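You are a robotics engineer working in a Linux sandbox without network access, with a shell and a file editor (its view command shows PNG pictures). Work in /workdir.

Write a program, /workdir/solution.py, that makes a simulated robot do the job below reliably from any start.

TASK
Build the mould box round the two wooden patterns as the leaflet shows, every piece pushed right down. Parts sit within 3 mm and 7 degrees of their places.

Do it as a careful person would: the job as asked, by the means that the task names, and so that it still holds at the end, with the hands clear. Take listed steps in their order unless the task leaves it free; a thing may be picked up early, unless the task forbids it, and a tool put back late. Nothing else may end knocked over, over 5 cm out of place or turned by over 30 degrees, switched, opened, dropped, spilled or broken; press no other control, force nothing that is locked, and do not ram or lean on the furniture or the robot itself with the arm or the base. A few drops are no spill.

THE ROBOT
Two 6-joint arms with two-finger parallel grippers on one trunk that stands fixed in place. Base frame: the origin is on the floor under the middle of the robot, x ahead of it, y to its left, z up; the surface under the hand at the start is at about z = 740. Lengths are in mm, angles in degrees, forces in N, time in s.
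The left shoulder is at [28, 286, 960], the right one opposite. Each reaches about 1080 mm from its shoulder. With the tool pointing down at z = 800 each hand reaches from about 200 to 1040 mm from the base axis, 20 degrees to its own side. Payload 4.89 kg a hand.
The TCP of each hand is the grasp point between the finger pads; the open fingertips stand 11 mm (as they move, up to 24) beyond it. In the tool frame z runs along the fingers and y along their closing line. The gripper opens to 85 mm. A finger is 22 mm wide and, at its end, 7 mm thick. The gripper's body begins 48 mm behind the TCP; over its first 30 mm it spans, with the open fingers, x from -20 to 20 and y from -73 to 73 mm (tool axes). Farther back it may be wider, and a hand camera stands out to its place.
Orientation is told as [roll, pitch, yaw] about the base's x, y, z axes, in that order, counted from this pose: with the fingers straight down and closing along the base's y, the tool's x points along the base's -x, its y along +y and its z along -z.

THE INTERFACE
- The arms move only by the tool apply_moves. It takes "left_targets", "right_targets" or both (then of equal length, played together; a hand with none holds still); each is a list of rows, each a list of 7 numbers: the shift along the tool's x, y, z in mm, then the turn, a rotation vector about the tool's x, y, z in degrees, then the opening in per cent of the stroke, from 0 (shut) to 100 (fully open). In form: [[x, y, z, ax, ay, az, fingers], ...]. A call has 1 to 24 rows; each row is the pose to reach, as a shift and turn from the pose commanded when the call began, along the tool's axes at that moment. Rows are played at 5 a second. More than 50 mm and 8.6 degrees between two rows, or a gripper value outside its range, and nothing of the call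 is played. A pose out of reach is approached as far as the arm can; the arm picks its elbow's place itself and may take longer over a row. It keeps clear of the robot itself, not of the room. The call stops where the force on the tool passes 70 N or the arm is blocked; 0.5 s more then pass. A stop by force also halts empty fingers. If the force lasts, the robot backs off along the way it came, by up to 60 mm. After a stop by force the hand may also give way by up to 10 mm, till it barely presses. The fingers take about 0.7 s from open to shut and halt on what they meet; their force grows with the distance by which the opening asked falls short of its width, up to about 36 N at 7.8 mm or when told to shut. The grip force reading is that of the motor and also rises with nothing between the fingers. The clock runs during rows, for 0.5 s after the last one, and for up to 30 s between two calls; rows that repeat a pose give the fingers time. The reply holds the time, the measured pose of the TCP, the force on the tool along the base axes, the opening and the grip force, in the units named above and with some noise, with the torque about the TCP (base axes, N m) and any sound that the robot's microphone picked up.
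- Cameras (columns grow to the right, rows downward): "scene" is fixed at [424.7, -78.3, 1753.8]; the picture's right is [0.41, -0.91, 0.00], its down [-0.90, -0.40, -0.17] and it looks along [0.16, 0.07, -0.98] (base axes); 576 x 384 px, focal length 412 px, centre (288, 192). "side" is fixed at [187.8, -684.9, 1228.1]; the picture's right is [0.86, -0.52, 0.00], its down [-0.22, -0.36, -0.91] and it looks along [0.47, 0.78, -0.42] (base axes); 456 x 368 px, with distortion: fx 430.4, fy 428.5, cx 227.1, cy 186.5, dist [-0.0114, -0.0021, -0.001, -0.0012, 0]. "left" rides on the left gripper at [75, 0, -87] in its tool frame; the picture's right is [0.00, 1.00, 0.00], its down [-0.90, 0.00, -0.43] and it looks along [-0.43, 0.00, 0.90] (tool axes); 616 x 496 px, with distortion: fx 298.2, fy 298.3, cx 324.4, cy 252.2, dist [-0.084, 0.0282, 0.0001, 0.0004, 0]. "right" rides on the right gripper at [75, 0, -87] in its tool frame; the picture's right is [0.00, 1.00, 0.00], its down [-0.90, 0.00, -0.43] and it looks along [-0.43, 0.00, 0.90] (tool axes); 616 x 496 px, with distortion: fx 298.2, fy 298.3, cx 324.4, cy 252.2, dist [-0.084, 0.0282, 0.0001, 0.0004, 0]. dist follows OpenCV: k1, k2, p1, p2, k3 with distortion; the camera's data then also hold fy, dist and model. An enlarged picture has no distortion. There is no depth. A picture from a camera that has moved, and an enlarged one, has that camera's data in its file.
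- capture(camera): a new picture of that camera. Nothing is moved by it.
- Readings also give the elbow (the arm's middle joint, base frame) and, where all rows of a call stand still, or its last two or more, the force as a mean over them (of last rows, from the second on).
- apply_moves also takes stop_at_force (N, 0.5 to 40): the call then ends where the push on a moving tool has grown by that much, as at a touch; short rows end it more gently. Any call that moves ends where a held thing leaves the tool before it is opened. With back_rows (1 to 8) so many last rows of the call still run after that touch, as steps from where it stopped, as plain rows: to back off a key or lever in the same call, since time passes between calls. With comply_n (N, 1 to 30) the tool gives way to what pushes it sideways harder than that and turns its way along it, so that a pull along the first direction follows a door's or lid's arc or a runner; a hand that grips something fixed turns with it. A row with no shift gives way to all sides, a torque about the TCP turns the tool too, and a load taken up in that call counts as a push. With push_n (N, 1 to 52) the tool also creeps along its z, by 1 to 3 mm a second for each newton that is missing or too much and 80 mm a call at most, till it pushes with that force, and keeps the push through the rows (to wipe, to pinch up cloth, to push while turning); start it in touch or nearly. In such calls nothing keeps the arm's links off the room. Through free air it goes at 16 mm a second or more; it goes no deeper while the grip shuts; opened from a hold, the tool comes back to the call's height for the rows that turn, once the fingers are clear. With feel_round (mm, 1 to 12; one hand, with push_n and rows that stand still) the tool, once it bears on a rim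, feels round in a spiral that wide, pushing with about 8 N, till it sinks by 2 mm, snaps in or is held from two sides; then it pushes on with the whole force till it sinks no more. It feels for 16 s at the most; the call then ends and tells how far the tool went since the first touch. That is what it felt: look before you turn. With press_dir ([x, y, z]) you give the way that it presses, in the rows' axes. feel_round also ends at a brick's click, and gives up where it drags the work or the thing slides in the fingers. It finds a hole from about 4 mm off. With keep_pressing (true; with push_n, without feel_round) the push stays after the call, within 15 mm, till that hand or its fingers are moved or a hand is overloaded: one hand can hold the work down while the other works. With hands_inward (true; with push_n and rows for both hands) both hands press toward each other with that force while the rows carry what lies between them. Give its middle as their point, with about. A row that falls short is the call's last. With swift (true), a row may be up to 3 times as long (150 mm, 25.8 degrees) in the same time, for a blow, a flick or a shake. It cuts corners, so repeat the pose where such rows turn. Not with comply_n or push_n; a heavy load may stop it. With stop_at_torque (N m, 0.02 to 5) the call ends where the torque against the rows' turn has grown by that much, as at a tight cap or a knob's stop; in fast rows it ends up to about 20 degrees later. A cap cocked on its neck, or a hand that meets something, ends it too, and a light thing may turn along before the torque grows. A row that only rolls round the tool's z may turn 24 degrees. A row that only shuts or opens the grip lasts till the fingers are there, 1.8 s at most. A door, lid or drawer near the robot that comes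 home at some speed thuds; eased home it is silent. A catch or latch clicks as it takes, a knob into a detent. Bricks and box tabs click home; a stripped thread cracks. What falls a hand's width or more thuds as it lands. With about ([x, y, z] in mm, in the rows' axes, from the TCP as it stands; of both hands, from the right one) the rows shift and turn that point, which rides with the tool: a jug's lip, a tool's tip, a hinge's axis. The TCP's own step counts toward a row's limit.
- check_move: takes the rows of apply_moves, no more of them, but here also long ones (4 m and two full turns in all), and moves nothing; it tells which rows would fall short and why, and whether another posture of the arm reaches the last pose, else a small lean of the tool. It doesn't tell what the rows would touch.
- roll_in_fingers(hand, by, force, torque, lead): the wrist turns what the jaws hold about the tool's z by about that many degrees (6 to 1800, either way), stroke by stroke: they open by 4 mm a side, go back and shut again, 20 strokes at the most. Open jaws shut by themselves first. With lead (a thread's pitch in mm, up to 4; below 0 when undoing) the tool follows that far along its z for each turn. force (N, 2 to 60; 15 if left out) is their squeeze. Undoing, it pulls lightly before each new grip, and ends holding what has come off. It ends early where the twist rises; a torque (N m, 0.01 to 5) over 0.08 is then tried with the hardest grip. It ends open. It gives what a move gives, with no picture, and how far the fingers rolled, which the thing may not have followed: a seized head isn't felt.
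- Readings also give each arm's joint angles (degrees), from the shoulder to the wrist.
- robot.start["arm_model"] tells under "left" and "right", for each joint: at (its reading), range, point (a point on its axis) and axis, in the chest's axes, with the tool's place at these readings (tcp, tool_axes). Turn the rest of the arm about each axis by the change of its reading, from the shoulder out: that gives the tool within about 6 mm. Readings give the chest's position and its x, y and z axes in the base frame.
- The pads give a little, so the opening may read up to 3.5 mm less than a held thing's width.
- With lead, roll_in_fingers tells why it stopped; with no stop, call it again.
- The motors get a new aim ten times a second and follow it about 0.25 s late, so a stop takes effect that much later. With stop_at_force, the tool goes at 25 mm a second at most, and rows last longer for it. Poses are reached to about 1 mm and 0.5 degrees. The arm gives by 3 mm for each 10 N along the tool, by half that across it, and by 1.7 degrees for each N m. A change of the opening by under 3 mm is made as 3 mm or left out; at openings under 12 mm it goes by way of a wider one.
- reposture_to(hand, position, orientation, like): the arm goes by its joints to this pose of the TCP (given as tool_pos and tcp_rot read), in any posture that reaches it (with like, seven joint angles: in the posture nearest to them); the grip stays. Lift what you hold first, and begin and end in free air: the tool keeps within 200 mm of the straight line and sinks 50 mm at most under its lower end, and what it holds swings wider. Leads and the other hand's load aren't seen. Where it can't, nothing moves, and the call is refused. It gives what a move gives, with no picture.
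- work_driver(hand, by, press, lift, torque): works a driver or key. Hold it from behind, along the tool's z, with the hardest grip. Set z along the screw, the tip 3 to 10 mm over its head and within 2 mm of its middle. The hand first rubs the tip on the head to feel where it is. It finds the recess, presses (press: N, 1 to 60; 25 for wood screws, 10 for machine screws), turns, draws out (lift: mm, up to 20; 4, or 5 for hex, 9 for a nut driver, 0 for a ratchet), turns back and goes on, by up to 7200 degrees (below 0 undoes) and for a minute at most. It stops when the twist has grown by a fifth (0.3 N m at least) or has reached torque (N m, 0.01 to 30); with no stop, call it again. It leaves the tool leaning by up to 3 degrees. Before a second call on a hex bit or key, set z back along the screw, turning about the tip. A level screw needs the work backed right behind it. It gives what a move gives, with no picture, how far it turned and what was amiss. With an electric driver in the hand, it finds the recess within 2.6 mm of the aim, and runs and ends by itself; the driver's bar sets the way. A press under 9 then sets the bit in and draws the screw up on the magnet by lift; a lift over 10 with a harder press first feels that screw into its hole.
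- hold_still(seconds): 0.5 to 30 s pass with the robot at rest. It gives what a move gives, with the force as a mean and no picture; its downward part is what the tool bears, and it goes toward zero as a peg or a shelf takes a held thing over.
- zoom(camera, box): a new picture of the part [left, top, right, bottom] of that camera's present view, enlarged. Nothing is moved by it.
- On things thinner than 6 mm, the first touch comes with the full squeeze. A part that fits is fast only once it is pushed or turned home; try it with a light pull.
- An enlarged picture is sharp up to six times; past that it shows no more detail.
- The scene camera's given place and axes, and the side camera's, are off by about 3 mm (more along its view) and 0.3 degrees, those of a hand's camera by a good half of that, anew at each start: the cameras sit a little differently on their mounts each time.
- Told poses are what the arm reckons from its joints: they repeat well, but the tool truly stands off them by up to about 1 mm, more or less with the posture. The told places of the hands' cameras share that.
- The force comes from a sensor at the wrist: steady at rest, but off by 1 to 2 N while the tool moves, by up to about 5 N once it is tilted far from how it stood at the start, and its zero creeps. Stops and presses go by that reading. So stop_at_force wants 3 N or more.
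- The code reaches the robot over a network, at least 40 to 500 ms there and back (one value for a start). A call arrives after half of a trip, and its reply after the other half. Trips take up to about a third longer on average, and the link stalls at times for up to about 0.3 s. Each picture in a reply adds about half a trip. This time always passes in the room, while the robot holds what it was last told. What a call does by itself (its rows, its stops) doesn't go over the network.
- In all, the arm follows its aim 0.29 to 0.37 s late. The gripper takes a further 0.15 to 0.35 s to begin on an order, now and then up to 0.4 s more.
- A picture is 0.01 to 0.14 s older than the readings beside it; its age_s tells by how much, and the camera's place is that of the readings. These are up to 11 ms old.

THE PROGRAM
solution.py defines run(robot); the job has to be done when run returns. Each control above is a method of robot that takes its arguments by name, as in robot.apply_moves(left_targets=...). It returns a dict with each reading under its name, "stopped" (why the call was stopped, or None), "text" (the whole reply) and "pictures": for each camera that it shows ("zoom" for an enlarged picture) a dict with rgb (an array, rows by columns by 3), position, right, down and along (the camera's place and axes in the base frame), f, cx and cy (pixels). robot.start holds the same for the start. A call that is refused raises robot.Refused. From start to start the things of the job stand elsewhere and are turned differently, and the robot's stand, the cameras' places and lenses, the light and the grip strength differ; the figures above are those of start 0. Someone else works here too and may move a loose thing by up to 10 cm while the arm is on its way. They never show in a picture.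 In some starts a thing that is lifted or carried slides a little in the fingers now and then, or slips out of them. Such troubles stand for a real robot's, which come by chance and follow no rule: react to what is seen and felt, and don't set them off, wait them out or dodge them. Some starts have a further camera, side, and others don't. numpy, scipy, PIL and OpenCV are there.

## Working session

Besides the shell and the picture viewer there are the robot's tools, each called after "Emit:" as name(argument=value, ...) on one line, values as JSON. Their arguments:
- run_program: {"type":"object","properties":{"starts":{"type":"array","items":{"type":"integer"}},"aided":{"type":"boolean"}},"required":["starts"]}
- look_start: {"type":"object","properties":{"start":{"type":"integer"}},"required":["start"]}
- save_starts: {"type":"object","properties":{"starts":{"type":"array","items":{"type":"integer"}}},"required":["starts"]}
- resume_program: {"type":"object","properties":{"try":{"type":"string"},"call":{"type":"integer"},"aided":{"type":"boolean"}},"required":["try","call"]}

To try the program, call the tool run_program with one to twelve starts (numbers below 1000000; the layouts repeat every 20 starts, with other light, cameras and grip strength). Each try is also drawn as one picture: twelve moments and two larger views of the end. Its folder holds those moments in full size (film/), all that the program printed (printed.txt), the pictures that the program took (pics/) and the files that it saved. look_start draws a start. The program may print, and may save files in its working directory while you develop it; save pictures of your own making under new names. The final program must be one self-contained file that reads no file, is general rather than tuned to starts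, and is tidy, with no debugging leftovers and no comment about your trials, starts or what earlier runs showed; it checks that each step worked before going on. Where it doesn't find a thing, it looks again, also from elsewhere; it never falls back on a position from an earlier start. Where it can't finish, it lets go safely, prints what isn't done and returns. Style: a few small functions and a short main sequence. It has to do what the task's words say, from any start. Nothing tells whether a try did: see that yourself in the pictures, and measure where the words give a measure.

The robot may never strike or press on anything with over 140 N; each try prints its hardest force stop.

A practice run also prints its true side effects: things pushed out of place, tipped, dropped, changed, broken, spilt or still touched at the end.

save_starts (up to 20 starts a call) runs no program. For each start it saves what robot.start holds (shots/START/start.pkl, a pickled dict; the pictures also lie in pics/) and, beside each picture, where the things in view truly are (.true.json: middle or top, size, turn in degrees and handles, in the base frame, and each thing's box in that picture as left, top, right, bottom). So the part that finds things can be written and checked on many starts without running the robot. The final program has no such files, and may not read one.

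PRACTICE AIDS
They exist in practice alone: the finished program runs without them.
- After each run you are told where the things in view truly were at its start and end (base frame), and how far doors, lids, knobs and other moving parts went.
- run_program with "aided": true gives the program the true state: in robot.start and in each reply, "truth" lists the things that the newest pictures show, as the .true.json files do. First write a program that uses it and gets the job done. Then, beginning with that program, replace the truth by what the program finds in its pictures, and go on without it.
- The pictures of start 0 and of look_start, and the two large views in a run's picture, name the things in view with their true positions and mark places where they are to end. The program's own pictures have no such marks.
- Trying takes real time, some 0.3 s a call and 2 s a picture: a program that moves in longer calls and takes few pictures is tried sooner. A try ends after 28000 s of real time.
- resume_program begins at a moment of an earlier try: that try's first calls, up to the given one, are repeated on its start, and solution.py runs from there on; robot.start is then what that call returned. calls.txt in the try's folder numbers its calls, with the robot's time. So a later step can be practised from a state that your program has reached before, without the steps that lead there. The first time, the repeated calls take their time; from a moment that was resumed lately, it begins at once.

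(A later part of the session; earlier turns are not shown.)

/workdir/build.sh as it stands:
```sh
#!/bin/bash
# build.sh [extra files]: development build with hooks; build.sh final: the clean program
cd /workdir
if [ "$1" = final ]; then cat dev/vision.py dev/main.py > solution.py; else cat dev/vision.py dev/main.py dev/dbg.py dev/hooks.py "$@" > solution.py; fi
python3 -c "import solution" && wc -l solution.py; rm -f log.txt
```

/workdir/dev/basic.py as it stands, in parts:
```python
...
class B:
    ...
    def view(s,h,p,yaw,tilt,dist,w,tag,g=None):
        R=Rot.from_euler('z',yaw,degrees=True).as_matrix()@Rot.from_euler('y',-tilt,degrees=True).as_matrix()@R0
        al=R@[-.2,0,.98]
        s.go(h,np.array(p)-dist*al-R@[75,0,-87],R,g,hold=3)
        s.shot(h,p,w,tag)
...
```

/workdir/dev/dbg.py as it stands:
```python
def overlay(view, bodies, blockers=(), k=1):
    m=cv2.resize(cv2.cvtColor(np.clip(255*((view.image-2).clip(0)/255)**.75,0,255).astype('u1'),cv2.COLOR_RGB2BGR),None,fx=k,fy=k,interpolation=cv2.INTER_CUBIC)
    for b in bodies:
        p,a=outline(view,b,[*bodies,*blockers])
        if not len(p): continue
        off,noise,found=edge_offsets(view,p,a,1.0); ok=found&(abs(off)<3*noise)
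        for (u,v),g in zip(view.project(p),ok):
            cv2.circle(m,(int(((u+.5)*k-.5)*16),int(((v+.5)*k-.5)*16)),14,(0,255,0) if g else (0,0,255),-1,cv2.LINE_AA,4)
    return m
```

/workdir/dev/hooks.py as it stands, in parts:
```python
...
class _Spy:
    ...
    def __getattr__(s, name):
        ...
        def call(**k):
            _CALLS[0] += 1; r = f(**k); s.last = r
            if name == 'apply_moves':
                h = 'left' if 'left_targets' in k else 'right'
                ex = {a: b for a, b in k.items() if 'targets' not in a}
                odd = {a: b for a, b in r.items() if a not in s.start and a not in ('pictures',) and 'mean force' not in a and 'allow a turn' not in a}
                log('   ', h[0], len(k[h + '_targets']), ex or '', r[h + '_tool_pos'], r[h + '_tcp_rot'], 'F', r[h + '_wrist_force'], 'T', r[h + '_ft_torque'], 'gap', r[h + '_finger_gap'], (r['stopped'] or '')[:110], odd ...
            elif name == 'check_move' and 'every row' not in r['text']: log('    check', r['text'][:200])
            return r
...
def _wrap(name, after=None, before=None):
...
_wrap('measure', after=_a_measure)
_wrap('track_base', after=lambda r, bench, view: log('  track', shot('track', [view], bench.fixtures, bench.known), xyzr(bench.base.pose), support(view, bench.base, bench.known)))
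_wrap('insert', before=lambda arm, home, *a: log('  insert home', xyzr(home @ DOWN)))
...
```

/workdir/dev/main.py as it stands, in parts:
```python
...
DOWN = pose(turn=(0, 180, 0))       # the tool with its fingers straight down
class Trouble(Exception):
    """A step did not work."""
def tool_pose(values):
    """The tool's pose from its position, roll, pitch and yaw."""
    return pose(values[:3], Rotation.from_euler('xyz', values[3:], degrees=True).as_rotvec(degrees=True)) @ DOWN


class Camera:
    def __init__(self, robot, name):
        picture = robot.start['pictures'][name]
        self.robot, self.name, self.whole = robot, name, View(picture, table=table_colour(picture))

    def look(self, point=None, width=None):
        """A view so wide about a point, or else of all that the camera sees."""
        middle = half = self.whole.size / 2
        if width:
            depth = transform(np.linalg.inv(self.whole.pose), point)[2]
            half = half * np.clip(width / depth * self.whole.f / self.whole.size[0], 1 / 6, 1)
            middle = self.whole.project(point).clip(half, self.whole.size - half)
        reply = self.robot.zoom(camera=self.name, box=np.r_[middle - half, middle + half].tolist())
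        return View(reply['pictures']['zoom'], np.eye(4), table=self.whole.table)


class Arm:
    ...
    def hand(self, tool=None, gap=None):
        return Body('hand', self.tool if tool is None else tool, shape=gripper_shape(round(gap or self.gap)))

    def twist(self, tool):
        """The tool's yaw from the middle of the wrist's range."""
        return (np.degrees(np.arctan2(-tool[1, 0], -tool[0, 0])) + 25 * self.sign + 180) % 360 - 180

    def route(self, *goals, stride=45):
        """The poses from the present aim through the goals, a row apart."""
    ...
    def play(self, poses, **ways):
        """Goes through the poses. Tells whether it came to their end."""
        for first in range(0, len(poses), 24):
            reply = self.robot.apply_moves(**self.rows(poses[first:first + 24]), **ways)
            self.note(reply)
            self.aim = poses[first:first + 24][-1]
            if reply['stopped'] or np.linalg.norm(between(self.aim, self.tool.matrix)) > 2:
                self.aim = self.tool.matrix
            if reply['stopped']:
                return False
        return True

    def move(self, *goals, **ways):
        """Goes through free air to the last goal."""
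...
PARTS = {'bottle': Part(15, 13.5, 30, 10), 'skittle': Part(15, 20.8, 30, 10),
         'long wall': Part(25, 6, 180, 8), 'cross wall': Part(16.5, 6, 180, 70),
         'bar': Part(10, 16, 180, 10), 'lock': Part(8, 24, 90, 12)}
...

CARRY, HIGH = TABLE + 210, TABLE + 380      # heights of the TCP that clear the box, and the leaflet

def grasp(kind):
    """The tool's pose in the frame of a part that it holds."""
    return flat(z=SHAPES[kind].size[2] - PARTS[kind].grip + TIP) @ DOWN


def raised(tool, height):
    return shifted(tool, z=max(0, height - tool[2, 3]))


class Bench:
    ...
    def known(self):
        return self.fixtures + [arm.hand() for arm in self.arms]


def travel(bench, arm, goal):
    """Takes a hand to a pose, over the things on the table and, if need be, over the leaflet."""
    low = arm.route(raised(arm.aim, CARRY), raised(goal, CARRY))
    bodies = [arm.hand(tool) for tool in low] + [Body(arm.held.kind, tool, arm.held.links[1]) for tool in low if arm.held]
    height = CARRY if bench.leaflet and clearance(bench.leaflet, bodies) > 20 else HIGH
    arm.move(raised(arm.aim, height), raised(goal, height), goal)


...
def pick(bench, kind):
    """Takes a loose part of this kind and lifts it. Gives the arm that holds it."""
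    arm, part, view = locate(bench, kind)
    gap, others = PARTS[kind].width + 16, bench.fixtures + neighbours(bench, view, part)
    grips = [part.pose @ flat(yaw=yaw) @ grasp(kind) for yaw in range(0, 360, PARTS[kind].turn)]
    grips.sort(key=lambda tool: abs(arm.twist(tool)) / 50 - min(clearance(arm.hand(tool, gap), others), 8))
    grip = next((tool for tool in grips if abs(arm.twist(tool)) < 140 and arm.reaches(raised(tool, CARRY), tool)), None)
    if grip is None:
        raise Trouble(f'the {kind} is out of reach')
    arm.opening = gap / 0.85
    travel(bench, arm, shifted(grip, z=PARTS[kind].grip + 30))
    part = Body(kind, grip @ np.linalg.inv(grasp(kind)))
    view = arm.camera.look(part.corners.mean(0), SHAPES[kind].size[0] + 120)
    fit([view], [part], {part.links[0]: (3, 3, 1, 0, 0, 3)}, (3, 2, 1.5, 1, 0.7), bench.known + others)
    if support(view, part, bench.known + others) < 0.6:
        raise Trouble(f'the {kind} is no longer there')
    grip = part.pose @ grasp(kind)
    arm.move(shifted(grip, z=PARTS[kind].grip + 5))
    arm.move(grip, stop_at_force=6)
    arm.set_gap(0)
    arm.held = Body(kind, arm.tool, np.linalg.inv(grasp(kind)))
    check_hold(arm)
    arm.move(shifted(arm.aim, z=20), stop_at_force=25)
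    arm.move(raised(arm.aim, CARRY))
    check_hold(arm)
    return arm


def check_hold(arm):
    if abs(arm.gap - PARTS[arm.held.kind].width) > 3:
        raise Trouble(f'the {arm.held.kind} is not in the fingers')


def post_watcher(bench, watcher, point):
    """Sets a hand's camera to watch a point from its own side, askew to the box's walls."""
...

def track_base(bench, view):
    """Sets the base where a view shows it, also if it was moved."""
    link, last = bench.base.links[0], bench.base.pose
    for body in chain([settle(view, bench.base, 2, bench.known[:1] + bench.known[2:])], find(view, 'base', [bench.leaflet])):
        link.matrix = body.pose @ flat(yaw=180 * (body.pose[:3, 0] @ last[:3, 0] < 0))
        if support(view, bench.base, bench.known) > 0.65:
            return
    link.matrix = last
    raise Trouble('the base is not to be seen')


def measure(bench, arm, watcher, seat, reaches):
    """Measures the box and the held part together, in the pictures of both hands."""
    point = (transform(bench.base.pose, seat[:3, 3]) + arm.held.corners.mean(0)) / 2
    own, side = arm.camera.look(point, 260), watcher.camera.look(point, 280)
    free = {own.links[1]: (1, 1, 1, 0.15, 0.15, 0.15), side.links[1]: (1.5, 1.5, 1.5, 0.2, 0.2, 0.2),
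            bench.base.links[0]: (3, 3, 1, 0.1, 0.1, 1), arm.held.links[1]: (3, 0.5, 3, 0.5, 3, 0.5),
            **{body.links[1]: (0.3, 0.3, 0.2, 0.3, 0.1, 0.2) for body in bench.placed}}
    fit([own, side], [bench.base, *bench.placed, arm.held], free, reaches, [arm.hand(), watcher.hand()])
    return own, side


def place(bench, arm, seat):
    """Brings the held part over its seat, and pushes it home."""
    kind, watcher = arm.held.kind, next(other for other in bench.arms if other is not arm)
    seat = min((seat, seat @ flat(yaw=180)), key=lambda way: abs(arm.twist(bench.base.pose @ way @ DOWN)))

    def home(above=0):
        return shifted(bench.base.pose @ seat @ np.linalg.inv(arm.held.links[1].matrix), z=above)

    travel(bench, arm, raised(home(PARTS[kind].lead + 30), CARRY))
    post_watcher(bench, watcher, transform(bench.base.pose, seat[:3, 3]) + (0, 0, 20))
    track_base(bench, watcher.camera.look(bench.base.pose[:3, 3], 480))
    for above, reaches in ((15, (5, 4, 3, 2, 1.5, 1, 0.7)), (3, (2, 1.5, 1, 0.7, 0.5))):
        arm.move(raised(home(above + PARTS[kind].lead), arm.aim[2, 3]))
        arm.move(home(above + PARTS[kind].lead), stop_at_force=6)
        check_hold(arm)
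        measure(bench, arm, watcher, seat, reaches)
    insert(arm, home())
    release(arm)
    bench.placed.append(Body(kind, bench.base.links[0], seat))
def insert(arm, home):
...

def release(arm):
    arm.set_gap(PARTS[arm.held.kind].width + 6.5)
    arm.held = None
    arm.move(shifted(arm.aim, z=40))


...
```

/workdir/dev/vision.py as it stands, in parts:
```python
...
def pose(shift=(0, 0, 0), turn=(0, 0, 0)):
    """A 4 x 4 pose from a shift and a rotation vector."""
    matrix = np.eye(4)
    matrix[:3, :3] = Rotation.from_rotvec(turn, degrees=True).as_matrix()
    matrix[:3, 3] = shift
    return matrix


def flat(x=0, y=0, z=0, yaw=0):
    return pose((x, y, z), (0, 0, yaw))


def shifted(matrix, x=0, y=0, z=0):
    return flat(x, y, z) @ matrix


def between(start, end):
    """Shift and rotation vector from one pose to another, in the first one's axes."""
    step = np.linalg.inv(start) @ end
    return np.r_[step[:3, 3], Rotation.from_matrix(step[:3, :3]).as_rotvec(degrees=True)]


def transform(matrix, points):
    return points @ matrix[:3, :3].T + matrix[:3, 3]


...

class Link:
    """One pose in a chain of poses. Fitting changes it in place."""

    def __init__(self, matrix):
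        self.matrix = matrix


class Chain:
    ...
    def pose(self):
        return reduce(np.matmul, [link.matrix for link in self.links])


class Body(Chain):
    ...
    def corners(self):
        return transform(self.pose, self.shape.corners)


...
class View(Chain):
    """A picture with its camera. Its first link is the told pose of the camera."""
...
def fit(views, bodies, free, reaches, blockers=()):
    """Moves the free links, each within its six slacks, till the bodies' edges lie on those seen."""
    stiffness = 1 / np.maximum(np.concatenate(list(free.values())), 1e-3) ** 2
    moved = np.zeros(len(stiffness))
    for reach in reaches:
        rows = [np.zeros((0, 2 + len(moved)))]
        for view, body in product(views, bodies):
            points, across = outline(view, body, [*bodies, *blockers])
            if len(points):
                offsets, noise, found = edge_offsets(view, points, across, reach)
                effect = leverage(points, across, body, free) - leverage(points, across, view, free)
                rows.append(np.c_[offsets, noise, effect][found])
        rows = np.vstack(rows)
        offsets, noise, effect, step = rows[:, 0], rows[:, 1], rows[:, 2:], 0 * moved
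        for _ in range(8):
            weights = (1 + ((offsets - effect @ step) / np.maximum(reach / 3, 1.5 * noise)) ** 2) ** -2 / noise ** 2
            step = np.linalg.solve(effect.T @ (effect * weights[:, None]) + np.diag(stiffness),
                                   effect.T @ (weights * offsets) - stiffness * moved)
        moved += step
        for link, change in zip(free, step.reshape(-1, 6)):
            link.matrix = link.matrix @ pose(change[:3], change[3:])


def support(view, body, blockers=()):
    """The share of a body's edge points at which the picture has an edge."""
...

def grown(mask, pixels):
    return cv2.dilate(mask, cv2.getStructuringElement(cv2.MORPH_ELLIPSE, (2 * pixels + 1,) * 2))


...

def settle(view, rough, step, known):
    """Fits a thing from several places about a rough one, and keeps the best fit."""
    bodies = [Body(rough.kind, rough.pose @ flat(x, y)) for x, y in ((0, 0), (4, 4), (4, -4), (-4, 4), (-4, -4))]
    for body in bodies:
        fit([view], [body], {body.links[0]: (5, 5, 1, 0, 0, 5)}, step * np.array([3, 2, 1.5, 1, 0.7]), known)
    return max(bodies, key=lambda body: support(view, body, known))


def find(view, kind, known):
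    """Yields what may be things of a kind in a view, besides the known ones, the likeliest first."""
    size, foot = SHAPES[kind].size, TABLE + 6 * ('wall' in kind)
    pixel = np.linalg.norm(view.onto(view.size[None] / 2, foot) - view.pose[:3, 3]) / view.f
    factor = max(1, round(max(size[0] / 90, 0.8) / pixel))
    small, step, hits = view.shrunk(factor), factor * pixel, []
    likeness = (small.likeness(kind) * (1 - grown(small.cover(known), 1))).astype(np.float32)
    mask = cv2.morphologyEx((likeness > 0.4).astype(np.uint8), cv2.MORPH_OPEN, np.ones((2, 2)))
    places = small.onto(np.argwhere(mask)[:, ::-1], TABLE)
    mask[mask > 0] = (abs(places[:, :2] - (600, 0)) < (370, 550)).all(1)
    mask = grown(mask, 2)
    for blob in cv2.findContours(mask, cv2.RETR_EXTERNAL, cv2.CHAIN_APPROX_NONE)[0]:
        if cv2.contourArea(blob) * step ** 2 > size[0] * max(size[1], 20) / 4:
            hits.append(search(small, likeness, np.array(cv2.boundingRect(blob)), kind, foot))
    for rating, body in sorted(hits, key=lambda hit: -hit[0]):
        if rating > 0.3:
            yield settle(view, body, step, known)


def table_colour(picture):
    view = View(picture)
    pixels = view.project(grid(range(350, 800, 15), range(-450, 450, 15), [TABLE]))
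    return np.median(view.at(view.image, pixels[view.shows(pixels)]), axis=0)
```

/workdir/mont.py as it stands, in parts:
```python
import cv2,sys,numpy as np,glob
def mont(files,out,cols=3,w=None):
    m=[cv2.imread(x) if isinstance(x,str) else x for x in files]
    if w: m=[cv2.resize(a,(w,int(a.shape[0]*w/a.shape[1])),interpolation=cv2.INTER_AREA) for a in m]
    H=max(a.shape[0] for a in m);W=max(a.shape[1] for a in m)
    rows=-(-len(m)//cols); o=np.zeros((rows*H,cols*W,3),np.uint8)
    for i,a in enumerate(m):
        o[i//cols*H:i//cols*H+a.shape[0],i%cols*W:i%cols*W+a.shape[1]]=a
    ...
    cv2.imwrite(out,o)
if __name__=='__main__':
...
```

```bash
cd /workdir; cut -c1-330 runs/012_start0/log.txt | sed -n '5,32p;62,95p'; ls runs/012_start0
```

```text
[4 6s] === PICK bottle
[5 7s]   found bottle [463.53 262.08 739.82   0.65] support 0.92 3
[7 8s]     l 11  [443.1, 261.5, 950.1] [0.0, 0.0, 0.0] F [-0.5, 0.0, 0.4] T [-0.05, -0.06, -0.02] gap 85.2  
[8 9s]   found bottle [468.44 260.05 740.02   1.85] support 0.97 4
[8 9s]   found long wall [451.54 119.68 745.98  25.49] support 0.38 
[8 9s]   found long wall [451.54 119.68 745.98  25.49] support 0.38 
[10 11s]     l 10  [468.6, 259.5, 854.3] [-0.1, 0.1, -28.0] F [-0.3, -0.7, 0.2] T [0.06, -0.05, 0.0] gap 29.5  
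[12 13s]     l 2  [468.5, 259.3, 829.8] [0.0, 0.1, -26.9] F [0.0, -0.5, 0.5] T [0.04, 0.01, 0.01] gap 29.5  
[13 14s]     l 2 {'stop_at_force': 6} [468.7, 259.3, 809.4] [-0.1, 0.1, -27.0] F [0.1, 0.0, 0.1] T [-0.01, 0.03, -0.01] gap 29.5  
[14 15s]     l 2  [468.7, 259.3, 809.4] [0.0, 0.1, -27.0] F [0.0, -0.1, 0.2] T [0.0, 0.01, -0.01] gap 13.5  
[15 16s]     l 2 {'stop_at_force': 25} [468.5, 259.5, 829.5] [-0.1, 0.1, -26.9] F [-0.3, -0.2, 0.0] T [0.0, -0.04, -0.03] gap 13.5  
[16 17s]     l 4  [468.3, 259.6, 950.0] [-0.1, 0.1, -26.9] F [-0.3, -0.3, -0.1] T [0.03, -0.05, -0.01] gap 13.5  
[16 17s] === PLACE bottle left [-30.   0.  26.]
[17 19s]     l 9  [631.7, 57.3, 949.4] [0.0, 0.0, 6.1] F [-0.6, 0.0, 0.0] T [-0.05, -0.07, -0.03] gap 13.5  
[19 22s]     r 14  [462.9, -142.5, 1010.0] [-0.1, -19.9, 49.9] F [0.5, -0.1, -0.2] T [0.06, 0.07, 0.0] gap 85.2  
[20 23s]   track 5 [640.87  23.41 740.12  -0.    -0.   -83.96] 0.8817204301075269
[21 24s]     l 2  [638.0, 52.7, 950.0] [0.1, 0.0, 6.1] F [-0.1, 0.0, -0.6] T [-0.01, -0.01, -0.01] gap 13.5  
[22 27s]     l 3 {'stop_at_force': 6} [637.9, 52.9, 859.9] [0.1, 0.0, 6.1] F [-0.6, 0.1, -0.1] T [-0.05, -0.08, 0.0] gap 13.5  
[24 29s]   measure 6 base [640.47  26.81 740.43  -0.04   0.02 -83.81] hold [ 0.07 -0.19 -0.04 -0.48  0.18 -0.16] part-seat [ 0.3  -3.84 24.42 -0.4   0.13 -0.25] cams [-0.43 -0.17 -0.47 -0.03 -0.14 -0.01] [ 0.74  0.22  2.36 -0.19  0.21 -0.03] support [0.99 0.95 0.95 0.96]
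[25 30s]     l 2  [637.6, 56.2, 859.8] [0.6, -0.2, 6.5] F [-0.3, -0.2, -0.2] T [0.0, -0.05, -0.01] gap 13.5  
[26 31s]     l 2 {'stop_at_force': 6} [637.3, 55.7, 848.7] [0.5, -0.3, 6.5] F [-0.2, -0.6, -0.2] T [0.05, -0.01, 0.01] gap 13.5  
[28 32s]   measure 7 base [640.39  26.5  740.44  -0.07   0.02 -83.82] hold [ 0.   -0.24 -0.06 -0.45  0.24 -0.32] part-seat [ 0.38 -0.26 13.19  0.03 -0.13  0.01] cams [-0.43 -0.14 -0.72 -0.03 -0.17 -0.  ] [ 0.36  0.29  2.19 -0.17  0.23 -0.01] support [0.99 1.   0.95 0.96]
[28 32s]   insert home [637.03  55.97 835.51   0.47  -0.17   6.49]
[29 33s]     l 2  [637.3, 55.8, 848.7] [0.5, -0.2, 6.5] F [-0.2, -0.2, -0.2] T [-0.01, -0.02, 0.01] gap 13.5  
[30 35s]     l 5 {'stop_at_force': 10} [637.3, 56.0, 835.5] [0.5, -0.3, 6.5] F [-0.2, -0.5, 1.3] T [0.03, -0.06, 0.0] gap 13.5 stopped in row 5 (left hand): the force on the tool changed by as much as was asked; the commanded pose now li {'stopped in row 5 (left hand)': "the force on the tool changed by as much as was asked; the
[31 36s]     l 2  [637.3, 56.0, 835.4] [0.5, -0.3, 6.5] F [-0.1, -0.5, 0.4] T [0.05, -0.01, -0.01] gap 20.0  
[32 36s]     l 2  [636.8, 55.6, 875.4] [0.5, -0.3, 6.5] F [-0.4, -0.3, -0.4] T [0.0, -0.05, -0.01] gap 20.0  
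[32 36s] === PICK skittle
[63 77s]     l 2  [644.1, -3.3, 871.3] [0.3, 0.8, 6.1] F [-0.3, -0.1, -0.1] T [0.02, -0.04, -0.01] gap 27.2  
[64 78s]     l 2  [643.1, -3.8, 875.1] [0.3, 0.8, 6.1] F [-0.4, 0.1, -0.1] T [-0.05, -0.05, -0.03] gap 27.2  
[64 78s] === PICK long wall
[65 80s]     l 19  [447.8, 598.9, 1050.1] [0.0, -0.1, 0.0] F [-0.5, -0.6, 0.1] T [0.04, -0.08, -0.04] gap 85.2  
[66 80s]     l 2  [450.2, 599.8, 1050.4] [0.1, -0.1, 0.0] F [-0.6, -0.7, 0.2] T [0.07, -0.11, -0.02] gap 85.2  
[67 82s]     r 12  [450.0, -600.1, 1049.5] [-0.1, -0.1, 0.3] F [0.2, 0.3, -0.2] T [-0.05, 0.01, -0.02] gap 85.2  
[68 84s]   found long wall [698.67 291.98 746.41 119.57] support 0.91 14
[68 84s]   found long wall [442.05 121.83 746.62  24.79] support 0.65 15
[68 84s]   found long wall [189.41 235.28 746.    90.57] support 0.61 16
[70 87s]     l 12  [679.4, 292.5, 950.2] [0.0, -0.1, 0.0] F [-0.4, -0.5, 0.2] T [0.06, -0.07, -0.02] gap 85.2  
[71 88s]   found long wall [703.32 291.83 745.52 119.63] support 0.89 17
[71 88s]   found long wall [661.63 267.98 745.61 119.65] support 0.88 18
[73 90s]     l 13  [704.1, 292.6, 877.8] [-0.1, 0.0, -60.1] F [-0.7, -0.1, 0.6] T [-0.03, -0.1, 0.0] gap 22.0  
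[75 91s]     l 2  [704.7, 291.6, 853.1] [-0.1, 0.0, -60.1] F [-0.2, -0.6, 0.5] T [0.08, -0.03, -0.02] gap 22.0  
[76 92s]     l 2 {'stop_at_force': 6} [704.7, 291.6, 822.8] [-0.1, 0.0, -60.1] F [-0.7, -0.5, 0.1] T [0.06, -0.09, 0.01] gap 22.0  
[77 94s]     l 2  [704.4, 291.4, 822.9] [-0.3, 0.0, -60.1] F [-2.0, -1.8, 0.4] T [0.04, 0.04, -0.01] gap 6.0  
[78 96s]     l 2 {'stop_at_force': 25} [704.6, 291.7, 843.3] [-0.1, 0.0, -60.1] F [-0.1, -0.6, -0.8] T [0.07, 0.0, -0.03] gap 6.0  
[79 97s]     l 4  [704.6, 291.2, 949.7] [-0.1, 0.0, -60.0] F [-0.6, 0.0, -0.7] T [-0.04, -0.1, -0.01] gap 6.0  
[79 97s] === PLACE long wall left [ 0. 33. 18.]
[80 100s]     l 9  [674.8, 31.4, 949.3] [-0.1, -0.1, -83.7] F [-0.6, 0.3, -0.6] T [-0.08, -0.09, -0.02] gap 6.0  
[82 102s]     r 13  [504.3, -170.3, 1001.3] [0.2, -19.8, 49.9] F [0.7, 0.5, -0.1] T [-0.04, 0.12, -0.05] gap 85.2  
[83 103s]   track 19 [640.72  23.64 739.8   -0.13   0.01 -83.9 ] 0.926829268292683
[84 105s]     l 2  [674.8, 28.4, 949.3] [-0.1, -0.1, -83.7] F [-0.5, 0.4, -0.7] T [-0.08, -0.05, 0.0] gap 6.0  
[85 109s]     l 4 {'stop_at_force': 6} [675.5, 28.1, 860.4] [-0.1, -0.4, -83.6] F [-0.6, 0.0, 0.8] T [-0.01, -0.05, 0.02] gap 6.0 stopped in row 4 (left hand): the force on the tool changed by as much as was asked; the commanded pose now li {'stopped in row 4 (left hand)': "the force on the tool changed by as much as was asked; 
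[85 109s] TROUBLE in place the left hand was stopped on its way
[85 109s] Traceback (most recent call last):
  File "solution.py", line 816, in run
    try: _run(_Spy(robot))
         ~~~~^^^^^^^^^^^^^
  File "solution.py", line 747, in run
    place(bench, pick(bench, kind), seat)
    ~~~~~^^^^^^^^^^^^^^^^^^^^^^^^^^^^^^^^
  File "solution.py", line 790, in g
    try: r = f(*a, **k)
calls.txt
dbg_001_find_leaflet.jpg
dbg_002_find_base.jpg
dbg_003_find_bottle.jpg
dbg_004_find_bottle.jpg
dbg_005_track.jpg
dbg_006_measure_bottle.jpg
dbg_007_measure_bottle.jpg
dbg_008_find_skittle.jpg
dbg_009_find_skittle.jpg
dbg_010_find_skittle.jpg
dbg_011_track.jpg
dbg_012_measure_skittle.jpg
dbg_013_measure_skittle.jpg
dbg_014_find_longwall.jpg
dbg_015_find_longwall.jpg
dbg_016_find_longwall.jpg
dbg_017_find_longwall.jpg
dbg_018_find_longwall.jpg
dbg_019_track.jpg
film
film.png
log.txt
pics
printed.txt
solution.py
```

```bash
cd /workdir; R=runs/012_start0; grep -o "commanded pose now.*" $R/log.txt | head -1 | cut -c1-700; python3 - <<'E'
import cv2,numpy as np
R='/workdir/runs/012_start0/'
a=cv2.imread(R+'dbg_007_measure_bottle.jpg'); b=np.hstack([cv2.imread(R+'dbg_017_find_longwall.jpg'),cv2.imread(R+'dbg_019_track.jpg')])
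cv2.imwrite('/tmp/m.png',np.vstack([a,b]))
E
```

```text
commanded pose now li {'stopped in row 5 (left hand)': "the force on the tool changed by as much as was asked; the commanded pose now lies on the row's line, as far along as the tool got"}
```

View /tmp/m.png

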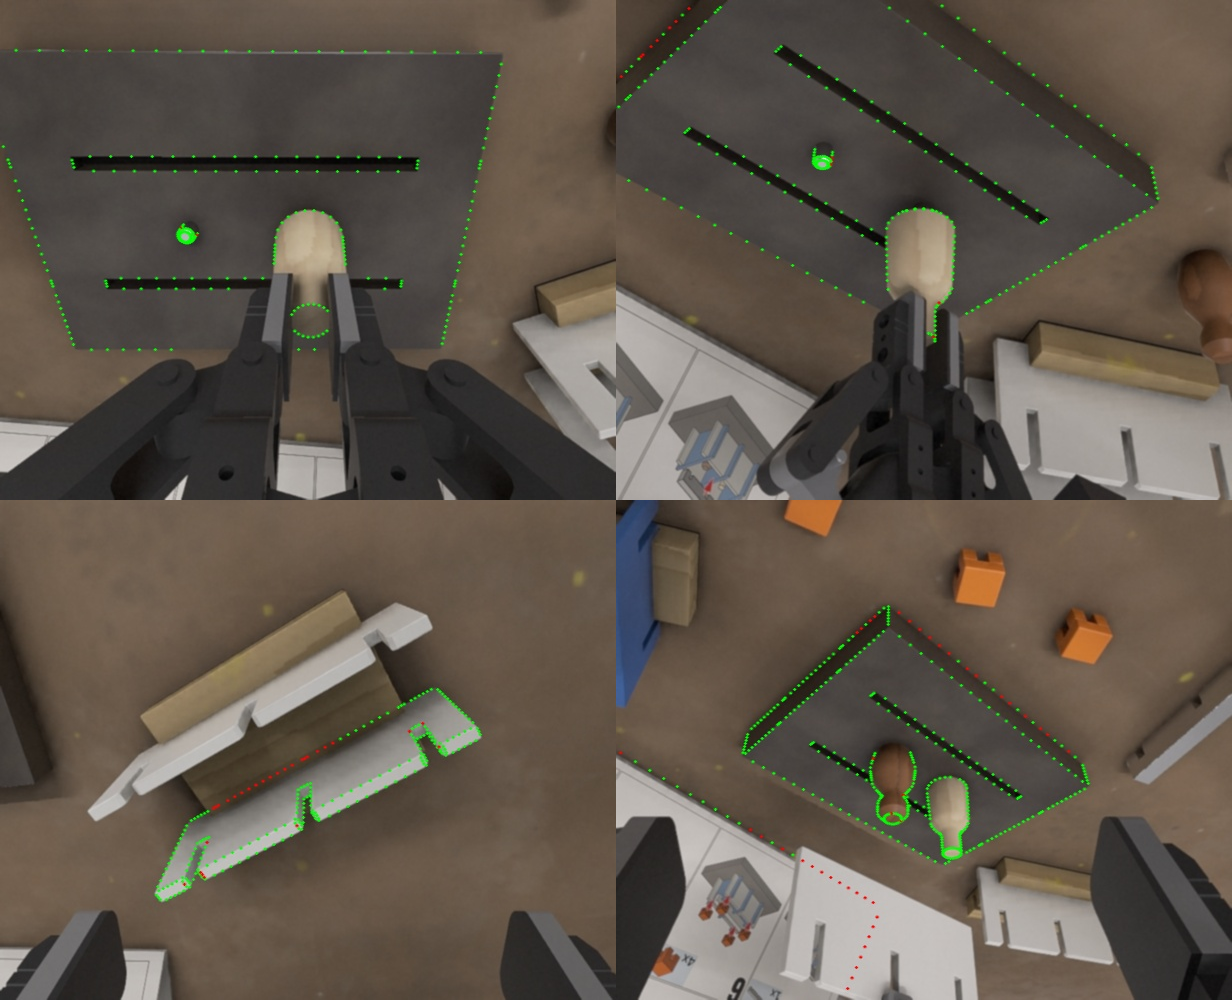

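```bash
cd /workdir; R=runs/012_start0; ls $R/film; tail -12 $R/calls.txt; ls $R/pics | tail -8; python3 mont.py /tmp/m.png 2 700 $(ls $R/film/* | tail -4)
```

```text
00_0s.png
01_13s.png
02_24s.png
03_31s.png
04_44s.png
05_56s.png
06_71s.png
07_84s.png
08_100s.png
09_106s.png
10_122s.png
11_136s.png
74 115.1 s zoom
75 116.4 s apply_moves
76 118.5 s apply_moves
77 120.3 s apply_moves
78 122.0 s apply_moves
79 123.6 s apply_moves
80 126.1 s apply_moves
81 126.3 s check_move
82 129.6 s apply_moves
83 129.8 s zoom
84 131.3 s apply_moves
85 136.0 s apply_moves
083_zoom.json
083_zoom.png
087_zoom.json
087_zoom.png
091_zoom.json
091_zoom.png
102_zoom.json
102_zoom.png
```

View /tmp/m.png

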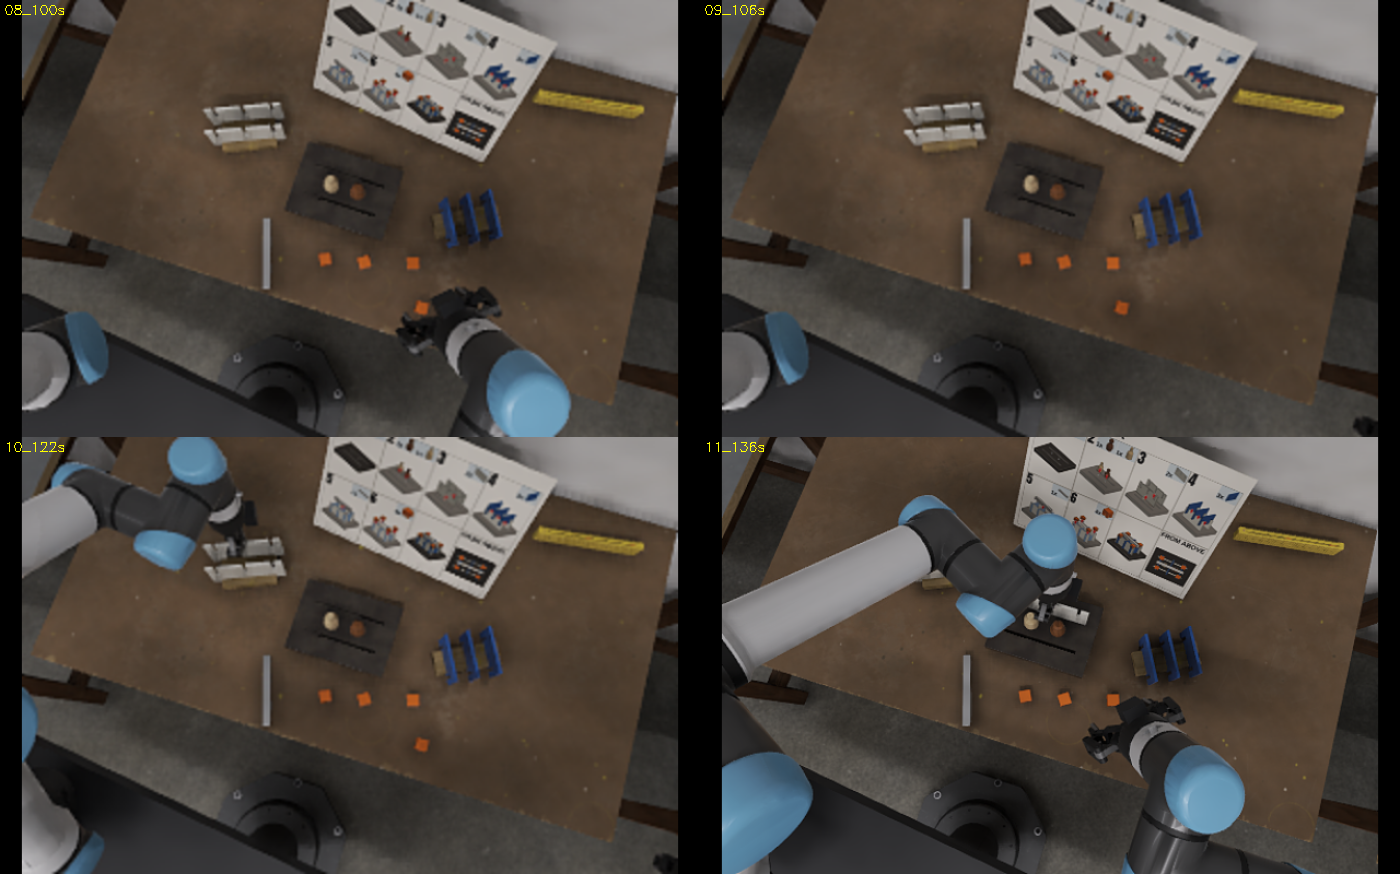

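```bash
cd /workdir; cat > dev/load.py <<'E'
import json,sys,pickle; sys.path.insert(0,'/workdir')
exec(open('/workdir/dev/vision.py').read()+open('/workdir/dev/main.py').read()+open('/workdir/dev/dbg.py').read())
from mont import mont
np.set_printoptions(precision=2,suppress=True,linewidth=200)
def pic(path):
    d=json.load(open(path+'.json')); d['rgb']=cv2.cvtColor(cv2.imread(path+'.png'),cv2.COLOR_BGR2RGB); return d
E
python3 - <<'E'
exec(open('/workdir/dev/load.py').read())
print(open('runs/012_start0/pics/102_zoom.json').read()[:600])
v=View(pic('runs/012_start0/pics/102_zoom'))
t=tool_pose(np.array([674.8,31.4,949.3,-.1,-.1,-83.7]))
ims=[overlay(v,[Body('long wall',t@np.linalg.inv(grasp('long wall'))@flat(z=-dz))],k=2)[550:,200:900] for dz in(0,18)]
mont(ims,'/tmp/m.png',2)
E
```

```text
{"position": [439.6, -247.0, 1058.8], "right": [-0.7649, 0.6441, 0.0044], "down": [0.4557, 0.5364, 0.7104], "along": [0.4553, 0.5454, -0.7039], "f": 575.6, "cx": 280.2, "cy": 234.7, "age_s": 0.046}
```

View /tmp/m.png

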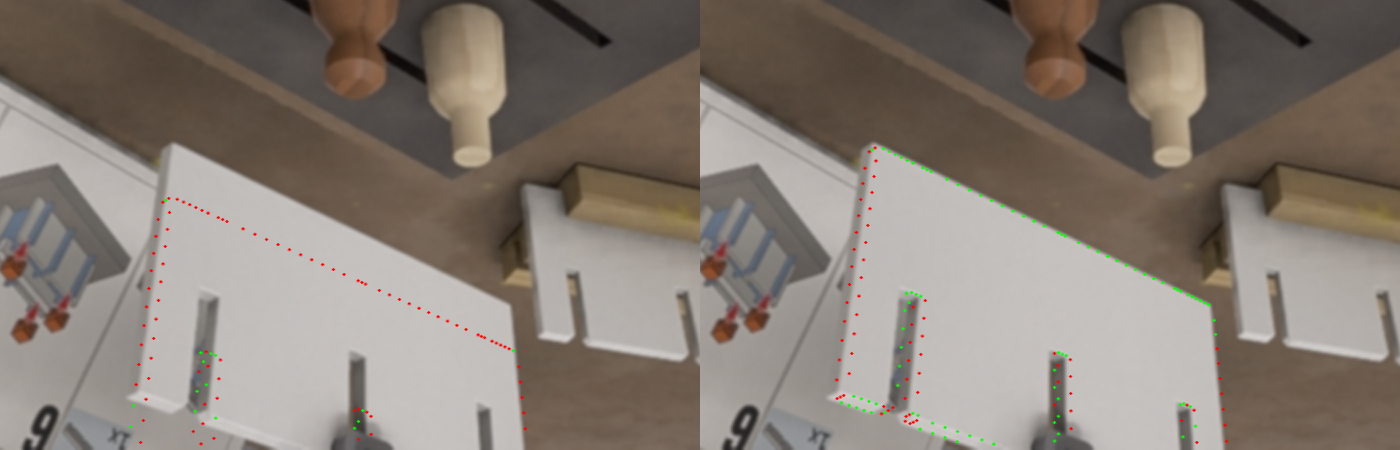

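```bash
cd /workdir; python3 - <<'E'
s=open('dev/vision.py').read()
s=s.replace('''    """One pose in a chain of poses. Fitting changes it in place."""

    def __init__(self, matrix):
        self.matrix = matrix
''','''    """One pose in a chain of poses. Fitting moves it in place, away from its rest."""

    def __init__(self, matrix):
        self.matrix = self.rest = matrix
''')
s=s.replace('''    moved = np.zeros(len(stiffness))
    for reach in reaches:
''','''    for reach in reaches:
        moved = np.concatenate([between(link.rest, link.matrix) for link in free])
''').replace("        moved += step\n","")
a=s.index("def settle("); b=s.index("def find(")
s=s[:a]+s[b:]
s=s.replace('''def grown(''','''def settle(views, body, starts, slack, reaches, blockers):
    """Fits a body's last link from several starts and keeps the best fit. Gives its support."""
    link, first, fits = body.links[-1], body.links[-1].matrix, []
    for start in starts:
        link.matrix = first @ start
        fit(views, [body], {link: slack}, reaches, blockers)
        fits.append((np.mean([support(view, body, blockers) for view in views]), link.matrix))
        if fits[-1][0] > 0.9:
            break
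    best, link.matrix = max(fits, key=lambda result: result[0])
    return best


def grown(''')
s=s.replace('''            yield settle(view, body, step, known)
''','''            settle([view], body, NEARBY, ON_TABLE, step * np.array([3, 2, 1.5, 1, 0.7]), known)
            yield body
''')
s=s.replace('''

class Link:''','''
ON_TABLE = (500, 500, 1, 0.1, 0.1, 500)      # slack of a standing thing's shift and turn
NEARBY = [flat(x, y) for x, y in ((0, 0), (4, 4), (4, -4), (-4, 4), (-4, -4))]


class Link:''')
open('dev/vision.py','w').write(s)

s=open('dev/main.py').read()
s=s.replace("        self.robot, self.name, self.whole = robot, name, View(picture, table=table_colour(picture))\n","        self.robot, self.name, self.error = robot, name, Link(np.eye(4))\n        self.whole = View(picture, table=table_colour(picture))\n")
s=s.replace("View(reply['pictures']['zoom'], np.eye(4), table","View(reply['pictures']['zoom'], self.error, table")
s=s.replace('''    fit([view], [part], {part.links[0]: (3, 3, 1, 0, 0, 3)}, (3, 2, 1.5, 1, 0.7), bench.known + others)
    if support(view, part, bench.known + others) < 0.6:''','''    if settle([view], part, NEARBY, ON_TABLE, (3, 2, 1.5, 1, 0.7), bench.known + others) < 0.6:''')
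a=s.index("def track_base("); b=s.index("def release(")
s=s[:a]+'''def track_base(bench, view):
    """Sets the base where a view shows it, also if it was moved."""
    link, last = bench.base.links[0], bench.base.pose
    for body in chain([Body('base', last)], find(view, 'base', [bench.leaflet])):
        link.matrix = body.pose @ flat(yaw=180 * (body.pose[:3, 0] @ last[:3, 0] < 0))
        if settle([view], bench.base, NEARBY, ON_TABLE, (6, 4, 3, 2, 1), bench.known) > 0.65:
            return
    link.matrix = last
    raise Trouble('the base is not to be seen')


def measure(bench, arm, watcher, seat):
    """Measures the box and the held part together, in the pictures of both hands."""
    ends = transform(bench.base.pose, seat[:3, 3]), arm.held.corners.mean(0)
    views = [hand.camera.look(np.mean(ends, axis=0), 220 + 1.3 * (ends[1] - ends[0])[2]) for hand in (arm, watcher)]
    track_base(bench, views[1])
    free = {bench.base.links[0]: ON_TABLE, **{view.links[1]: CAMERA_SLACK for view in views},
            **{body.links[1]: SEAT_SLACK for body in bench.placed}}
    fit(views, [bench.base, *bench.placed], free, (5, 4, 3, 2, 1), bench.known)
    if settle(views, arm.held, SLIDES, HOLD_SLACK, (5, 4, 3, 2, 1), bench.known) < 0.6:
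        raise Trouble(f'the {arm.held.kind} is not to be seen in the fingers')
    fit(views, [bench.base, *bench.placed, arm.held], {**free, arm.held.links[1]: HOLD_SLACK}, (1.5, 1, 0.7, 0.5), bench.known)
    return views


def place(bench, arm, seat):
    """Brings the held part over its seat, and pushes it home."""
    kind, watcher = arm.held.kind, next(other for other in bench.arms if other is not arm)
    seat = min((seat, seat @ flat(yaw=180)), key=lambda way: abs(arm.twist(bench.base.pose @ way @ DOWN)))

    def home(above=0):
        return shifted(bench.base.pose @ seat @ np.linalg.inv(arm.held.links[1].matrix), z=above)

    travel(bench, arm, raised(home(PARTS[kind].lead + 40), CARRY))
    post_watcher(bench, watcher, transform(bench.base.pose, seat[:3, 3]) + (0, 0, 20))
    check_hold(arm)
    measure(bench, arm, watcher, seat)
    arm.move(raised(home(PARTS[kind].lead + 40), arm.aim[2, 3]), home(PARTS[kind].lead + 40))
    arm.play(arm.route(home(PARTS[kind].lead + 4)), stop_at_force=6)
    check_hold(arm)
    measure(bench, arm, watcher, seat)
    insert(arm, home())
    release(arm)
    bench.placed.append(Body(kind, bench.base.links[0], seat))


def insert(arm, home):
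    lead = PARTS[arm.held.kind].lead
    for attempt in range(12):
        arm.move(shifted(home, z=lead + 3))
        arm.play(arm.route(shifted(home, z=-3), stride=4), stop_at_force=10)
        if arm.tool.matrix[2, 3] - home[2, 3] < 1.5:
            return
    raise Trouble(f'the {arm.held.kind} does not go in')


'''+s[b:]
s=s.replace('''CARRY, HIGH =''','''# How far a hand's camera, a seated part and a held part may be off in shift and turn, and how a held part may slide.
CAMERA_SLACK, SEAT_SLACK = (1, 1, 1, 0.2, 0.2, 0.2), (0.3, 0.3, 0.3, 0.3, 0.1, 0.2)
HOLD_SLACK = (20, 0.4, 20, 0.3, 20, 0.3)
SLIDES = [pose((0, 0, z), (0, pitch, 0)) for pitch, z in product((0, 8, -8, 16, -16), (0, -7, -14, -21, 7))]

CARRY, HIGH =''')
s=s.replace("return self.fixtures + [arm.hand() for arm in self.arms]","return self.fixtures + [body for arm in self.arms for body in (arm.hand(), arm.held) if body]")
s=s.replace("if reply['stopped'] or np.linalg.norm(between(self.aim, self.tool.matrix)) > 2:","if reply['stopped'] or np.linalg.norm(between(self.aim, self.tool.matrix)) > 2:")
open('dev/main.py','w').write(s)
s=open('dev/hooks.py').read()
s=s.replace("_wrap('track_base'","#_wrap('track_base'").replace("(r['stopped'] or '')[:110], odd or '')","(r['stopped'] or '')[:70], {a: b for a, b in odd.items() if 'stopped' not in a} or '')")
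open('dev/hooks.py','w').write(s)
E
./build.sh
```

```text
834 solution.py
```

Emit:
run_program(starts=[0,1])

```text
start 0: the program ran to its end; ended at 129 s after 85 calls; force stops 0; side effects: mb long1 is still touched; picture: runs/013_start0/film.png
truly, at the start (base frame, mm): mould box base middle [640.0, 27.0, 758.0], turned -84.0 degrees; bottle pattern middle [468.0, 259.0, 770.0], turned -3.0 degrees; skittle pattern middle [570.0, 216.0, 770.0], turned -24.0 degrees; long wall middle [661.0, 267.0, 785.0], turned -60.0 degrees; long wall middle [703.0, 290.0, 785.0], turned -60.0 degrees; cross wall middle [660.0, -202.0, 781.0], turned 35.0 degrees; cross wall middle [687.0, -240.0, 781.0], turned 35.0 degrees; cross wall middle [713.0, -278.0, 781.0], turned 35.0 degrees; hold-down bar middle [449.0, 121.0, 751.0], turned 25.0 degrees; corner lock middle [516.0, -76.0, 751.0], turned 41.0 degrees; corner lock middle [557.0, -171.0, 751.0], turned 24.0 degrees; corner lock middle [488.0, 3.0, 751.0], turned -56.0 degrees; corner lock middle [478.0, -223.0, 751.0], turned -82.0 degrees; cross wall rack middle [687.0, -240.0, 751.0], turned -55.0 degrees; long wall rack middle [682.0, 278.0, 751.0], turned -60.0 degrees; leaflet middle [929.0, -18.0, 873.0], turned -91.0 degrees
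truly, at the end (base frame, mm): mould box base middle [640.0, 27.0, 758.0], turned -84.0 degrees; bottle pattern middle [637.0, 56.0, 796.0], turned 27.0 degrees; skittle pattern middle [644.0, -3.0, 796.0], turned 13.0 degrees; long wall middle [661.0, 267.0, 785.0], turned -60.0 degrees; long wall middle [673.0, 29.0, 810.0], turned -84.0 degrees; cross wall middle [660.0, -202.0, 781.0], turned 35.0 degrees; cross wall middle [687.0, -240.0, 781.0], turned 35.0 degrees; cross wall middle [713.0, -278.0, 781.0], turned 35.0 degrees; hold-down bar middle [449.0, 121.0, 751.0], turned 25.0 degrees; corner lock middle [516.0, -76.0, 751.0], turned 41.0 degrees; corner lock middle [557.0, -171.0, 751.0], turned 24.0 degrees; corner lock middle [488.0, 3.0, 751.0], turned -56.0 degrees; corner lock middle [478.0, -223.0, 751.0], turned -82.0 degrees; leaflet middle [929.0, -18.0, 873.0], turned -91.0 degrees; long wall rack middle [682.0, 278.0, 751.0], turned -60.0 degrees; cross wall rack middle [687.0, -240.0, 751.0], turned -55.0 degrees
place(bench, pick(bench, kind), seat)
    ~~~~~^^^^^^^^^^^^^^^^^^^^^^^^^^^^^^^^
  File "solution.py", line 806, in g
    try: r = f(*a, **k)
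             ~^^^^^^^^^
  File "solution.py", line 736, in place
    insert(arm, home())
    ~~~~~~^^^^^^^^^^^^^
  File "solution.py", line 806, in g
    try: r = f(*a, **k)
             ~^^^^^^^^^
  File "solution.py", line 744, in insert
    arm.move(shifted(home, z=lead + 3))
    ~~~~~~~~^^^^^^^^^^^^^^^^^^^^^^^^^^^
  File "solution.py", line 522, in move
    raise Trouble(f'the {self.side} hand fell short')
<run_path>.Trouble: the left hand fell short

start 1: the program ran to its end; ended at 161 s after 101 calls; force stops 0; side effects: mb long0 is still touched; picture: runs/013_start1/film.png
truly, at the start (base frame, mm): mould box base middle [543.0, 18.0, 758.0], turned 5.0 degrees; bottle pattern middle [316.0, 109.0, 770.0], turned -19.0 degrees; skittle pattern middle [376.0, 231.0, 770.0], turned -117.0 degrees; long wall middle [498.0, 258.0, 785.0], turned -105.0 degrees; long wall middle [544.0, 245.0, 785.0], turned -105.0 degrees; cross wall middle [455.0, -131.0, 781.0], turned -28.0 degrees; cross wall middle [433.0, -171.0, 781.0], turned -28.0 degrees; cross wall middle [412.0, -212.0, 781.0], turned -28.0 degrees; hold-down bar middle [317.0, -48.0, 751.0], turned -180.0 degrees; corner lock middle [565.0, -330.0, 751.0], turned 146.0 degrees; corner lock middle [452.0, -307.0, 751.0], turned -132.0 degrees; corner lock middle [563.0, -129.0, 751.0], turned -102.0 degrees; corner lock middle [358.0, -350.0, 751.0], turned -119.0 degrees; leaflet middle [808.0, 28.0, 873.0], turned -84.0 degrees; long wall rack middle [521.0, 252.0, 751.0], turned -105.0 degrees; cross wall rack middle [433.0, -171.0, 751.0], turned -118.0 degrees
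truly, at the end (base frame, mm): mould box base middle [543.0, 18.0, 758.0], turned 5.0 degrees; bottle pattern middle [572.0, 20.0, 796.0], turned -70.0 degrees; skittle pattern middle [513.0, 15.0, 796.0], turned -173.0 degrees; long wall middle [546.0, -14.0, 810.0], turned 5.0 degrees; long wall middle [543.0, 246.0, 785.0], turned -105.0 degrees; cross wall middle [455.0, -131.0, 781.0], turned -28.0 degrees; cross wall middle [433.0, -171.0, 781.0], turned -28.0 degrees; cross wall middle [412.0, -212.0, 781.0], turned -28.0 degrees; hold-down bar middle [317.0, -48.0, 751.0], turned -180.0 degrees; corner lock middle [565.0, -330.0, 751.0], turned 146.0 degrees; corner lock middle [452.0, -307.0, 751.0], turned -132.0 degrees; corner lock middle [563.0, -129.0, 751.0], turned -102.0 degrees; corner lock middle [358.0, -350.0, 751.0], turned -119.0 degrees; cross wall rack middle [433.0, -171.0, 751.0], turned -118.0 degrees; leaflet middle [808.0, 28.0, 873.0], turned -84.0 degrees; long wall rack middle [520.0, 252.0, 751.0], turned -105.0 degrees
place(bench, pick(bench, kind), seat)
    ~~~~~^^^^^^^^^^^^^^^^^^^^^^^^^^^^^^^^
  File "solution.py", line 806, in g
    try: r = f(*a, **k)
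             ~^^^^^^^^^
  File "solution.py", line 736, in place
    insert(arm, home())
    ~~~~~~^^^^^^^^^^^^^
  File "solution.py", line 806, in g
    try: r = f(*a, **k)
             ~^^^^^^^^^
  File "solution.py", line 744, in insert
    arm.move(shifted(home, z=lead + 3))
    ~~~~~~~~^^^^^^^^^^^^^^^^^^^^^^^^^^^
  File "solution.py", line 522, in move
    raise Trouble(f'the {self.side} hand fell short')
<run_path>.Trouble: the left hand fell short
```

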